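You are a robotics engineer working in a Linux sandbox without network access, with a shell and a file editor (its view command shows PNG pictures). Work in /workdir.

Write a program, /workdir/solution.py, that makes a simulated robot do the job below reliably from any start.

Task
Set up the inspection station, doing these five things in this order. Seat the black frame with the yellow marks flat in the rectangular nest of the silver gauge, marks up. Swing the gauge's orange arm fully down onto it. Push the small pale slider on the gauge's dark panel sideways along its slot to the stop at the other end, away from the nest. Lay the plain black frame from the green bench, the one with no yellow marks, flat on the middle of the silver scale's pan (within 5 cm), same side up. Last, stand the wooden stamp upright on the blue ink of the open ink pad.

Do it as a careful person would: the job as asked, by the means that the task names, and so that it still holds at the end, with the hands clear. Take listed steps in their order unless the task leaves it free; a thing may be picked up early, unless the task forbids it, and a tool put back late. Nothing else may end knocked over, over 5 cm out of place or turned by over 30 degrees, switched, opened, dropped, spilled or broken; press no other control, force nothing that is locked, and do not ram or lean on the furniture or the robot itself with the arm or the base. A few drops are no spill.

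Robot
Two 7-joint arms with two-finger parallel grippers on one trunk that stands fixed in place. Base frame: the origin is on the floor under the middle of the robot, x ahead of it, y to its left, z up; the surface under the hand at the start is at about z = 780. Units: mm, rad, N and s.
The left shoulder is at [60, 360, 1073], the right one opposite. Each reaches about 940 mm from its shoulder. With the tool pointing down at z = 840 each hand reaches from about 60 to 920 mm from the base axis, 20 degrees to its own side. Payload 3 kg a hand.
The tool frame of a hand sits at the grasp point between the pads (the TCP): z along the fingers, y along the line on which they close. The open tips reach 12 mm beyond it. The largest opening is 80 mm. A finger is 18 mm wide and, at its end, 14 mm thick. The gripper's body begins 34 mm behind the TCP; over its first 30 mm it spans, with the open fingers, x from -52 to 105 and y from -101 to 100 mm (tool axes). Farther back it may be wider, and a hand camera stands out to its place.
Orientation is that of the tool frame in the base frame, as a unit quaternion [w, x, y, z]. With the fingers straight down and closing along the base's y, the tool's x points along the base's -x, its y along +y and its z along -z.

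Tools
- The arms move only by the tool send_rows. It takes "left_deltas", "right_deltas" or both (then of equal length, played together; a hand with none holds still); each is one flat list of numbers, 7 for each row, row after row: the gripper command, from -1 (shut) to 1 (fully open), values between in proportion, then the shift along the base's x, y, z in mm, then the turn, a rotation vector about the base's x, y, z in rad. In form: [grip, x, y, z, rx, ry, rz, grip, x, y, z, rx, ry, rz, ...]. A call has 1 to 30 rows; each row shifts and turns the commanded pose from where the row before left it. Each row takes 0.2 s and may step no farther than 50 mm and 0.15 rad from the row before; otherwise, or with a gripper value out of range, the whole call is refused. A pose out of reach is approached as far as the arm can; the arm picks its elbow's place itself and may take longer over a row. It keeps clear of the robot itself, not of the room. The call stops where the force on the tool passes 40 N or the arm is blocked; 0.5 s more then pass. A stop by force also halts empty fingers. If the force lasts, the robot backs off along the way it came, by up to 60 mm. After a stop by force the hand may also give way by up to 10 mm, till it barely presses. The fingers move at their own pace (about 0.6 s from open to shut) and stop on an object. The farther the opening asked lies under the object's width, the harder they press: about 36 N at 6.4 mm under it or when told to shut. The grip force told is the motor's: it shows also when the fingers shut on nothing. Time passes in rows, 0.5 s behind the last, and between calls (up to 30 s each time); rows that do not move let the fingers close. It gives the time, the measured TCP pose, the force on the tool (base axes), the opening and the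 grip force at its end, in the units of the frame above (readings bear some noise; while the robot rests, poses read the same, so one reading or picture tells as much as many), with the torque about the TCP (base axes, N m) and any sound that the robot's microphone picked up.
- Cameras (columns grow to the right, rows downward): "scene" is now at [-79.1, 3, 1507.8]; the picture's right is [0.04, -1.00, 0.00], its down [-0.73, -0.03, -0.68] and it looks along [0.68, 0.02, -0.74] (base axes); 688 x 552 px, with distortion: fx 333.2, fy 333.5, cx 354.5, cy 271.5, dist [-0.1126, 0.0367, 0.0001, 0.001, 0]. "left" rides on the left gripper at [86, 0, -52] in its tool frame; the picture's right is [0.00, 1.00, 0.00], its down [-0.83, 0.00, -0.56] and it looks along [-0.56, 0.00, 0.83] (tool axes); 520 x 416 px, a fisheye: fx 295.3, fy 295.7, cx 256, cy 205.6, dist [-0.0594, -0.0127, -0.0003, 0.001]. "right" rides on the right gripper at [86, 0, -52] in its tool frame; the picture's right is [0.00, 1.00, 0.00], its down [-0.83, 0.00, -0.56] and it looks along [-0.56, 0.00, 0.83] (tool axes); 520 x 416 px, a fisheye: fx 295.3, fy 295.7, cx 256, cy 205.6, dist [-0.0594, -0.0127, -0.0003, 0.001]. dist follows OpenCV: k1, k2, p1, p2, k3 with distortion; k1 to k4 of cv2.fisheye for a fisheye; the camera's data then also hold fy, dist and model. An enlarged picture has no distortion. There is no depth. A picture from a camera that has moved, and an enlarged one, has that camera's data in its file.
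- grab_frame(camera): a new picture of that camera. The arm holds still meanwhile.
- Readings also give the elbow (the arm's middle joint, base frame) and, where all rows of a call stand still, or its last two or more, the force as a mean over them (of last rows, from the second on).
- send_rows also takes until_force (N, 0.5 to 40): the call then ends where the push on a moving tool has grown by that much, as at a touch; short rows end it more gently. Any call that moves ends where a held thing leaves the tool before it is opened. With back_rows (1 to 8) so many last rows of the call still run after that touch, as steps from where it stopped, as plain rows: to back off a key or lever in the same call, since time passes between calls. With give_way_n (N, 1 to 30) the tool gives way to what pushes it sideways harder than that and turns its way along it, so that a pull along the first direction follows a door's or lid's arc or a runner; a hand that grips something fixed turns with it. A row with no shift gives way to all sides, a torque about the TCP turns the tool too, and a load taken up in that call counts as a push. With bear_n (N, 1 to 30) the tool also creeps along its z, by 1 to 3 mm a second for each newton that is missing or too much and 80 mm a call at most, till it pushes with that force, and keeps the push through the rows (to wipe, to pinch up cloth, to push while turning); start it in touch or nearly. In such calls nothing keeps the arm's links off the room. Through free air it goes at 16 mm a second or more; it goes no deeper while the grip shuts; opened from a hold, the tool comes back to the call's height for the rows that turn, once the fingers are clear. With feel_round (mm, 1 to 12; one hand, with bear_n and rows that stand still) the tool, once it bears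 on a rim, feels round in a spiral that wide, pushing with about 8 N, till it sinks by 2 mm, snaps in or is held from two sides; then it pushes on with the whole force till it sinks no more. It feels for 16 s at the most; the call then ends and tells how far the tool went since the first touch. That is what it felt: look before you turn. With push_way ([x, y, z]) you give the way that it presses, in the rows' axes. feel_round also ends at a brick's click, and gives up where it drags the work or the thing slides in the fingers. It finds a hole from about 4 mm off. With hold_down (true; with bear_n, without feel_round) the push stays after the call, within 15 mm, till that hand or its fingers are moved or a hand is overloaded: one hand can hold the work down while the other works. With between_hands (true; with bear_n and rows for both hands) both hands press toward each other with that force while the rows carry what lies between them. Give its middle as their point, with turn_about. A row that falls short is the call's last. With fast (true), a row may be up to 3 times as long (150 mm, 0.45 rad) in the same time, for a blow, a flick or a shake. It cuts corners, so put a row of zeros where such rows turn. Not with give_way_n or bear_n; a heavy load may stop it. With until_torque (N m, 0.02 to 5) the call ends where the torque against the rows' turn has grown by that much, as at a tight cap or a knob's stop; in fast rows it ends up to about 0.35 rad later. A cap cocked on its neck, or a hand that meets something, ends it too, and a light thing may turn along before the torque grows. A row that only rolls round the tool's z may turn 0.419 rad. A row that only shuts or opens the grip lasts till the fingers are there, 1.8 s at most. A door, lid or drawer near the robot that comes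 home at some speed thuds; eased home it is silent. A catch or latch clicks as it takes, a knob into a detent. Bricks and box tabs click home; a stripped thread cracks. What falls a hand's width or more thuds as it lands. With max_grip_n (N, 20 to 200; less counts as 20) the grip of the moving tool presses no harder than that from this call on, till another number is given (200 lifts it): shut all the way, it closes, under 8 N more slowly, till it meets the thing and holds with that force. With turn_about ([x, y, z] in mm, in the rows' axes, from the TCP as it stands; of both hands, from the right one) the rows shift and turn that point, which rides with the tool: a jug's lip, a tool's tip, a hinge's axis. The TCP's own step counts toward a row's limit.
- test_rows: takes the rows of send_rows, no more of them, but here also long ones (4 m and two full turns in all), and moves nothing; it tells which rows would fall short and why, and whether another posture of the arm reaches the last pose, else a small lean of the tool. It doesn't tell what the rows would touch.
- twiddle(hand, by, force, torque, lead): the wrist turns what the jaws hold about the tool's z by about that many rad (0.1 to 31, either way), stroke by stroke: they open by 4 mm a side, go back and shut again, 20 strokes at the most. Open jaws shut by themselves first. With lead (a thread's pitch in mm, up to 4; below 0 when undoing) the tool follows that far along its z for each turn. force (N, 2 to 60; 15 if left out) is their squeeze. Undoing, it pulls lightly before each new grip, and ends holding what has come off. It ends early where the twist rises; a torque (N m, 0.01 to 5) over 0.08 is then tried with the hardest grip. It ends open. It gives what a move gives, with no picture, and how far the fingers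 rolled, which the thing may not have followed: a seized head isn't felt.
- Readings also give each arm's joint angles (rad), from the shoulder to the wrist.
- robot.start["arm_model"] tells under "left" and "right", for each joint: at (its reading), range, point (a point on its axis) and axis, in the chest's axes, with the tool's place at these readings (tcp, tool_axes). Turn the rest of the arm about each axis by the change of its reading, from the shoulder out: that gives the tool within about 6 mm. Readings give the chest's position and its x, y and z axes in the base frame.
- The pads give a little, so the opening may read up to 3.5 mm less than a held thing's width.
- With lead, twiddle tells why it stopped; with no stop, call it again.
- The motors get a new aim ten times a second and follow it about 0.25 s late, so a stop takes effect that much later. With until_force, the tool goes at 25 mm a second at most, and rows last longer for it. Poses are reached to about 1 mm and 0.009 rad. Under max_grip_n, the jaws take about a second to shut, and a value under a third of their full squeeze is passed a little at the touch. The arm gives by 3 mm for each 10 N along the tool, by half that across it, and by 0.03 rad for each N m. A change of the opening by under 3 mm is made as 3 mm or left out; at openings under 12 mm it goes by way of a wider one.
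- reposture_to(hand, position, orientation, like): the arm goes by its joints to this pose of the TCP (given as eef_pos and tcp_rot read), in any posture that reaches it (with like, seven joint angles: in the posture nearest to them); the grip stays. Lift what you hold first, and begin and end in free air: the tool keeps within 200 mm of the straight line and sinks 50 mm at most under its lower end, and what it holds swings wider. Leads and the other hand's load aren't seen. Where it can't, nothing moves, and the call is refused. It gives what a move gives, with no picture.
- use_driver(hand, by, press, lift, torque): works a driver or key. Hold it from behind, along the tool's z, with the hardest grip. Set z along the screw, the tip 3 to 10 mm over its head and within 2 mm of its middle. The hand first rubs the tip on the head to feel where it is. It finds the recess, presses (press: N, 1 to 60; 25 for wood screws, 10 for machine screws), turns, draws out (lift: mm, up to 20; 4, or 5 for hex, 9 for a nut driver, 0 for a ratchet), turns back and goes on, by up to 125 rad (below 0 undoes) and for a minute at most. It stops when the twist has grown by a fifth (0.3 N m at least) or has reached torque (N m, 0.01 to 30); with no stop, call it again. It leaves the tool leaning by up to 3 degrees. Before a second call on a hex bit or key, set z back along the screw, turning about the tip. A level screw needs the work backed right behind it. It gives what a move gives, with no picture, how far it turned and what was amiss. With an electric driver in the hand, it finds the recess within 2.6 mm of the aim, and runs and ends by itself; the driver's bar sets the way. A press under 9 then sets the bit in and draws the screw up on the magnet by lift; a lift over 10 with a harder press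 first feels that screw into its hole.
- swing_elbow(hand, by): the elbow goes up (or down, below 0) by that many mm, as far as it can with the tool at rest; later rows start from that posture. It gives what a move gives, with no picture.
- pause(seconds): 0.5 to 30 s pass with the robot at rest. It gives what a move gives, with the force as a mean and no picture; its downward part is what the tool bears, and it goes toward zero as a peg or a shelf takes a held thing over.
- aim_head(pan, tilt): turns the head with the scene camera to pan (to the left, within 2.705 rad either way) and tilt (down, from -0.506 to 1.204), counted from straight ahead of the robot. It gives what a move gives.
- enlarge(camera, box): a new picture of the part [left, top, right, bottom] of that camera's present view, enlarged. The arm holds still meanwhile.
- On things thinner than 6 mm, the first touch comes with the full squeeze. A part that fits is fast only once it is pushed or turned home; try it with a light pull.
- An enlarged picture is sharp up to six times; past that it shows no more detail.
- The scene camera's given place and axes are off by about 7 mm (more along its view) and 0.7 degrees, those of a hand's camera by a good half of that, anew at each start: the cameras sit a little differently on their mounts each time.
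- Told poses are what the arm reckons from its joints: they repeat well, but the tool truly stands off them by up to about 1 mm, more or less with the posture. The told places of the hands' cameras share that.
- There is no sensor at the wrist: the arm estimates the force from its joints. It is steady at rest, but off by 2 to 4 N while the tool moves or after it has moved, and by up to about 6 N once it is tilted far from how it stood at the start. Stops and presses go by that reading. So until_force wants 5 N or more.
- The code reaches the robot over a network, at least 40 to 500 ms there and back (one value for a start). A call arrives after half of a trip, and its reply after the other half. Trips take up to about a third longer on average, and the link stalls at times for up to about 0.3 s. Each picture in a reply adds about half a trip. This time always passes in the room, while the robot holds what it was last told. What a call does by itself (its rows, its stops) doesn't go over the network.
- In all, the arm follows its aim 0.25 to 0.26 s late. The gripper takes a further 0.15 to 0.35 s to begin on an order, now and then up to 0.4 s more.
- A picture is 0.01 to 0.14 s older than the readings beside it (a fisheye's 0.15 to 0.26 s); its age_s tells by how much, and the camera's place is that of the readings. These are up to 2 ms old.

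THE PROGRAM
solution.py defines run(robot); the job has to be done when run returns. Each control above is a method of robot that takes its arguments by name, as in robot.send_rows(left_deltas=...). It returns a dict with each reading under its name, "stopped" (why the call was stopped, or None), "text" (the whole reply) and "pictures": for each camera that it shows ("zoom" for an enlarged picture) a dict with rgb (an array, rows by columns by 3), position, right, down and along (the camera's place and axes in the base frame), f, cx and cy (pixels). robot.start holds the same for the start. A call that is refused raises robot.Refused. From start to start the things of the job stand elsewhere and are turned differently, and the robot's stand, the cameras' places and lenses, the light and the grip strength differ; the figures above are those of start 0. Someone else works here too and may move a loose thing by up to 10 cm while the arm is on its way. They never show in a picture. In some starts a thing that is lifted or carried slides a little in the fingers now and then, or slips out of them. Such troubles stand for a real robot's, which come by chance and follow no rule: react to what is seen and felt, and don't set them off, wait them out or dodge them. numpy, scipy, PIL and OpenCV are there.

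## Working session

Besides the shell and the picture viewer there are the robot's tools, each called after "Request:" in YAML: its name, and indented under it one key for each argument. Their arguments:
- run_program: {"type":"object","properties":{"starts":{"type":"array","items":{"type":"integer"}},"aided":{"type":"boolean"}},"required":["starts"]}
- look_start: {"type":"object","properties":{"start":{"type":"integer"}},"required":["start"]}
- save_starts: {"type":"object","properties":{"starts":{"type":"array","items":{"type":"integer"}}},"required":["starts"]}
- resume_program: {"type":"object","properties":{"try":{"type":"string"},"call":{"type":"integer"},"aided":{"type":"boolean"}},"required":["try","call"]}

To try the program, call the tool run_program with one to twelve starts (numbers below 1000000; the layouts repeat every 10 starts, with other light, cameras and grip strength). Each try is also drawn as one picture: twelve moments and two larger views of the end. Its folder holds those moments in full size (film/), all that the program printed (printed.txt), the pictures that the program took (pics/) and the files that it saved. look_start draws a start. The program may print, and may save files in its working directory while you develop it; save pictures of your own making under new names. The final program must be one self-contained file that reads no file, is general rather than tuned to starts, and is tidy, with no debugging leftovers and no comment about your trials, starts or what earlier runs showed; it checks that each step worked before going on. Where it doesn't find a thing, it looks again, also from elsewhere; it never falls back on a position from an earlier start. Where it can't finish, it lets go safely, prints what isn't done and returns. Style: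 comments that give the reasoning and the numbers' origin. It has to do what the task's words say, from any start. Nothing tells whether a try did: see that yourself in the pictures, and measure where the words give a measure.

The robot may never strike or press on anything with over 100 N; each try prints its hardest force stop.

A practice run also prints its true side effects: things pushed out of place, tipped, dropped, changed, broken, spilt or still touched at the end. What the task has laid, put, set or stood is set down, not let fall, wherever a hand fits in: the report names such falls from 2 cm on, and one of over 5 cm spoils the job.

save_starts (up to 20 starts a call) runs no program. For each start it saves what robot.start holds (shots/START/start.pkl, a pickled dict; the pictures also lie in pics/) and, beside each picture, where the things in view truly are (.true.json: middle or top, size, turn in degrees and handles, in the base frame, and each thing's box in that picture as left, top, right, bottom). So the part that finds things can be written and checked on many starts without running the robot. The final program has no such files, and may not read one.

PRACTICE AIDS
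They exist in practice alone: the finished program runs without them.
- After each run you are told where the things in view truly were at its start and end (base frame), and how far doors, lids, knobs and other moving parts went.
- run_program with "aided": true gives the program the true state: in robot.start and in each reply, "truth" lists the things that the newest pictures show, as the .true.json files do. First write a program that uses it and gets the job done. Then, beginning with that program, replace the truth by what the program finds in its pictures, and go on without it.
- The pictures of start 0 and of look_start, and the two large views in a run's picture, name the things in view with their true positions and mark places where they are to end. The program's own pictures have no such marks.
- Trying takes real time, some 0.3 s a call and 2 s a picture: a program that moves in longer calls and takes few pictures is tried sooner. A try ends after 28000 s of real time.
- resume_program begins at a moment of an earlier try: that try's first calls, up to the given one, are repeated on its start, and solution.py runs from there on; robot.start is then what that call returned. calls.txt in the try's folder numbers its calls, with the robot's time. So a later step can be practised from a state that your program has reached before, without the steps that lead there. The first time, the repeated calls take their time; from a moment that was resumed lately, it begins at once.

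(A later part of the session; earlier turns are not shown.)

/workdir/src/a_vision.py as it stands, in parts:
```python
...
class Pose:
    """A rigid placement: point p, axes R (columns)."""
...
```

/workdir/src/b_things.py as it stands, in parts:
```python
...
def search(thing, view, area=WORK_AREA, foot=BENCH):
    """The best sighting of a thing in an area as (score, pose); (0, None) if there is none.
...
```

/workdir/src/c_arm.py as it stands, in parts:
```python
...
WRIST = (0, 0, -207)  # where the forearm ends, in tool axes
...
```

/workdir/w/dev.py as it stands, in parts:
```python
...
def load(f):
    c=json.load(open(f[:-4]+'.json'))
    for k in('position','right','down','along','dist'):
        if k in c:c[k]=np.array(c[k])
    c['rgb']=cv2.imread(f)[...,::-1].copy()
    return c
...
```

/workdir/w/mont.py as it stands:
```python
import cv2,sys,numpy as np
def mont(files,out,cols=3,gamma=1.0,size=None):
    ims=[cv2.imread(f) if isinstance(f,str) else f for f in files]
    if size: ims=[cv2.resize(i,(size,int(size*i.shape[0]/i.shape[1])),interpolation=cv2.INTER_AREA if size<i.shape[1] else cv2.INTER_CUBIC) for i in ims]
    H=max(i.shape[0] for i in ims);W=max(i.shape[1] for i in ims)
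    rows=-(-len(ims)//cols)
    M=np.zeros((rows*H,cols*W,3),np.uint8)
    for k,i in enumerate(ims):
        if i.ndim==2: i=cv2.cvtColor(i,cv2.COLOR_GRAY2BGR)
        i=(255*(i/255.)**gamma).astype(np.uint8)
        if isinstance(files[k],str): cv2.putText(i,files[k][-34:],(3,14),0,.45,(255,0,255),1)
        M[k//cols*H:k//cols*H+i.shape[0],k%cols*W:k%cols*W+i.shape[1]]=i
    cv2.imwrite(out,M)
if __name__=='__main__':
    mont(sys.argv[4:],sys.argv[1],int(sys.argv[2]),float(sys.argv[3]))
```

```bash
cd /workdir && cat > w/t10.py <<'E'
from lib import *
import re,collections
D=sum((pickle.load(open(f,'rb')) for f in sorted(glob.glob('/workdir/runs/009_*/reach.pkl'))),[])
def why(t):
    if 'every row' in t:return 'ok'
    for k in('stretched','other arm','body','joint','REF'):
        if k in t:return k
    return t[:60]
rows=[]
for p,R,pol,sl,n,t in D:
    W=Pose(p,R)(WRIST);w=W-(60,-360,1073);o=W-(60,360,1073)
    m=re.search(r'short by (\S+) mm and (\S+) rad',t)
    rows.append((why(t),p[0],p[1],*pol[[0,1,3,4]],sl,np.hypot(*w[:2]),np.linalg.norm(w),np.degrees(np.arctan2(w[1],w[0])),np.hypot(*o[:2]),np.hypot(p[0]-60,p[1]-360),W[0],float(m[1]) if m else 0,re.search(r'joint [\d, ]+',t)[0] if 'joint' in t else ''))
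print('why x y r bear twist pitch slack Wh W3 Wbear Wother Tother Wx short')
bad=[r for r in rows if r[0]!='ok' and r[7]>0]
print(collections.Counter(r[0] for r in bad),sum(r[7]>0 for r in rows))
for r in sorted(bad,key=lambda r:(r[0],r[6])):print(r[0][:5],' '.join(f'{v:.0f}' for v in r[1:-1]),r[-1])
ok=np.array([r[1:-1] for r in rows if r[0]=='ok'])
for i,n in((9,'Wbear'),(10,'Wother'),(11,'Tother'),(12,'Wx'),(3,'bear'),(7,'Wh')):print(n,np.sort(ok[:,i])[[0,1,2,5,10,20,-20,-10,-5,-2,-1]].round())
E
python3 w/t10.py
```

```text
why x y r bear twist pitch slack Wh W3 Wbear Wother Tother Wx short
Counter({'other arm': 33, 'joint': 25, 'stretched': 9, 'body': 2}) 1324
body 207 231 609 76 -20 -30 82 707 713 73 211 196 266 17 
body 220 297 677 76 173 -0 85 677 680 76 172 172 220 37 
joint 587 -314 529 5 177 -70 45 335 368 7 759 856 393 58 joint 5 
joint 532 -85 546 30 182 -70 56 352 384 29 629 649 368 52 joint 2, 5 
joint 604 -570 583 -21 176 -70 76 390 418 -19 923 1078 429 46 joint 5 
joint 482 126 644 49 172 -70 87 452 477 53 454 482 335 41 joint 5 
joint 331 91 526 59 176 -70 42 332 365 61 458 382 220 55 joint 5 
joint 221 205 587 74 196 -70 16 403 431 67 385 224 221 42 joint 1, 2, 5 
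joint 415 288 739 61 176 -70 76 545 566 63 342 362 309 52 joint 5 
joint 225 285 666 76 198 -70 8 485 508 68 323 181 239 13 joint 1, 2 
joint 614 -143 595 21 184 -70 50 402 429 19 699 749 439 32 joint 2, 5 
joint 470 -60 508 36 194 -70 20 324 358 28 639 587 347 11 joint 2, 5 
joint 587 -104 586 26 200 -70 4 408 435 17 718 702 451 29 joint 2, 5 
joint 507 180 701 50 193 -70 24 513 535 45 505 482 420 22 joint 2, 5 
joint 620 -93 620 26 177 -70 72 426 452 27 650 720 440 42 joint 5 
joint 545 -77 562 30 192 -70 28 374 403 24 661 653 401 12 joint 2, 5 
joint 484 270 759 56 198 -70 9 577 597 50 462 433 430 37 joint 1, 2 
joint 616 189 781 45 181 -70 61 587 606 44 521 582 479 60 joint 1, 5 
joint 477 297 778 58 182 -70 58 584 603 57 392 421 377 42 joint 2, 5 
joint 513 -62 542 33 194 -70 20 357 388 26 651 619 382 62 joint 2, 5 
joint 581 -67 598 29 185 -70 47 405 432 27 648 674 421 32 joint 2, 5 
joint 505 99 639 46 200 -70 4 461 485 38 570 516 424 12 joint 2, 5 
joint 549 -566 531 -23 185 -70 47 338 370 -26 919 1047 364 49 joint 2, 5 
joint 595 212 784 47 197 -70 12 601 619 41 554 555 510 8 joint 1, 2 
joint 354 59 512 55 196 -40 15 386 402 49 495 421 311 22 joint 6, 7 
joint 281 -554 294 -41 122 -0 4 294 301 -41 941 941 281 7 joint 4 
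joint 283 386 778 73 -3 50 168 620 627 74 209 224 229 8 joint 3 
other 272 169 570 68 84 -70 156 621 639 86 108 285 100 30 
other 243 99 494 68 92 -70 236 526 548 90 194 319 61 30 
other 401 289 733 62 91 -70 26 754 769 77 168 349 227 20 
other 200 341 715 79 120 -70 137 640 658 94 93 142 16 52 
other 344 206 633 63 85 -70 101 677 694 80 129 323 178 59 
other 384 379 807 66 132 -70 88 691 707 78 147 325 200 50 
other 252 216 607 72 50 -70 32 748 763 83 93 239 151 4 
other 339 172 600 62 45 -70 28 751 767 73 223 337 283 27 
other 328 271 685 67 93 -70 75 704 720 83 88 282 146 31 
other 225 365 743 77 109 -70 75 704 720 92 33 165 32 57 
other 205 192 570 75 50 -70 68 711 727 87 34 222 92 43 
other 246 351 734 75 99 -40 62 725 733 86 53 186 113 30 
other 213 82 468 71 44 -40 213 571 582 80 185 317 157 84 
other 214 441 815 79 177 -30 72 712 718 80 131 174 189 40 
other 239 265 650 74 104 -30 155 633 640 83 118 202 135 44 
other 229 176 562 73 41 -30 144 644 651 79 156 250 188 41 
other 212 279 657 77 58 -15 105 687 690 80 121 172 174 48 
other 201 306 681 78 -79 -15 95 693 696 74 202 151 254 45 
other 232 302 684 75 198 -0 10 684 687 75 181 181 232 41 
other 208 302 678 77 -11 -0 114 678 681 77 159 159 208 54 
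other 208 328 704 78 175 20 17 774 778 77 173 152 229 26 
other 239 393 774 77 2 20 88 703 707 76 169 182 225 36 
other 239 312 696 75 -54 20 134 657 661 80 135 186 173 9 
other 204 251 628 77 -80 50 94 620 626 91 102 180 45 59 
other 237 328 710 76 -45 50 181 608 614 86 121 180 101 5 
other 388 311 747 64 -78 50 57 732 738 76 175 331 234 5 
other 356 305 728 66 -52 50 146 643 649 77 169 301 202 59 
other 313 118 541 62 -90 50 64 563 570 78 203 350 173 6 
other 369 277 708 64 -89 50 65 723 729 77 166 320 226 55 
other 267 143 544 68 -82 50 86 546 553 84 185 300 114 17 
other 250 401 784 76 4 50 163 626 632 75 198 194 222 25 
other 231 231 616 74 -70 50 123 581 588 89 140 214 73 12 
other 238 306 689 75 -9 50 243 533 541 78 230 186 174 36 
stret 563 -89 572 28 9 -70 15 765 780 31 738 674 719 7 
stret 222 206 588 74 -23 -70 9 772 786 68 283 223 343 16 
stret 613 -154 590 20 20 -70 4 776 791 25 802 755 762 23 
stret 248 207 597 72 -32 -70 11 769 784 64 338 242 396 8 
stret 505 67 617 44 39 -70 2 779 793 53 481 533 531 12 
stret 605 -517 568 -16 2 -70 18 762 777 -16 1181 1033 794 17 
stret 619 -463 568 -10 -19 -70 25 755 770 -15 1172 995 788 40 
stret 590 397 924 55 2 50 24 765 771 55 454 531 503 29 
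stret 432 158 637 54 156 50 5 785 790 50 524 424 569 11 
Wbear [-73. -72. -71. -64. -58. -53.  81.  83.  87.  89.  90.]
Wother [ 154.  155.  163.  190.  204.  216. 1139. 1164. 1198. 1232. 1247.]
Tother [ 167.  172.  174.  186.  194.  213. 1047. 1065. 1077. 1081. 1094.]
Wx [ 57.  68.  70.  80. 110. 135. 707. 743. 769. 790. 798.]
bear [-57. -57. -56. -50. -45. -41.  74.  75.  76.  77.  77.]
Wh [266. 267. 267. 270. 272. 275. 776. 789. 795. 801. 802.]
```

```bash
cd /workdir && grep -E "plan stamp|TEST|TROUBLE" runs/008_start4/log.txt | cut -c1-250 | tail -12 | head -7; grep -E "plan stamp|TEST|TROUBLE" runs/008_start9/log.txt | cut -c1-250 | head -5; grep -B1 -A3 "put TROUBLE" runs/008_start4/log.txt | cut -c1-200 | tail -6; grep -n "test_rows" -A3 runs/008_start4/calls.txt | tail -12 | cut -c1-200
```

```text
[273s #129] plan stamp 2 right (0.0 0.0 60.0) from (428.0 58.2 840.0 63.3 -0.0 0.0) to (627.9 71.7 854.0 99.5 -0.0 0.0)
[290s #138] put TROUBLE the right arm did not arrive (out of reach)
[308s #148] plan stamp 2 right (0.0 0.0 60.0) from (428.0 58.0 840.0 63.4 -0.0 0.0) to (627.9 71.7 854.0 99.4 -0.0 0.0)
[325s #157] put TROUBLE the right arm did not arrive (out of reach)
[343s #167] plan stamp 2 right (0.0 0.0 60.0) from (427.2 57.9 840.0 63.3 -0.0 0.0) to (627.9 71.7 854.0 99.4 -0.0 0.0)
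[359s #176] put TROUBLE the right arm did not arrive (out of reach)
[377s #186] plan stamp 2 right (0.0 0.0 60.0) from (427.2 57.9 840.0 64.1 -0.0 0.0) to (627.8 71.7 854.0 99.4 -0.0 0.0)
[218s #99] TEST right hand would fall short: row 14 (row 14: the arm would meet the robot's body; short by 12.0 mm and 0.017 rad; another posture of the arm reaches the last pose)
[218s #100] TEST right hand would fall short: row 19 (row 19: the arm would meet the robot's body; short by 12.0 mm and 0.017 rad; another posture of the arm reaches the last pose)
[218s #101] TEST right hand would fall short: row 16 (row 16: the arm would meet the robot's body; short by 12.0 mm and 0.017 rad; another posture of the arm reaches the last pose)
[218s #102] TEST right hand would fall short: row 20 (row 20: the arm would meet the other arm; short by 57.0 mm and 0.0 rad; another posture of the arm reaches the last pose)
[218s #103] TEST right hand would fall short: row 17 (row 17: the arm would meet the robot's body; short by 18.0 mm and 0.035 rad; another posture of the arm reaches the last pose)
--
[461s #232]   carry z 897
[464s #233] put TROUBLE the right arm did not arrive (out of reach)
[464s #233]   carry z 897
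[469s #235]   rows right {'until_force': 8} stopped in row 5 (right hand): the force on the tool changed by as much as was asked; the commanded pose now lies on the row's line, as far along as the too
[473s #237] recover -> None
188-188 383.5 s send_rows
189-189 383.6 s grab_frame
--
205:205 412.9 s test_rows
206-206 416.4 s send_rows
207-207 418.5 s send_rows
208-208 418.6 s grab_frame
--
224:224 447.3 s test_rows
225-225 450.7 s send_rows
226-226 452.8 s send_rows
227-227 452.9 s grab_frame
```

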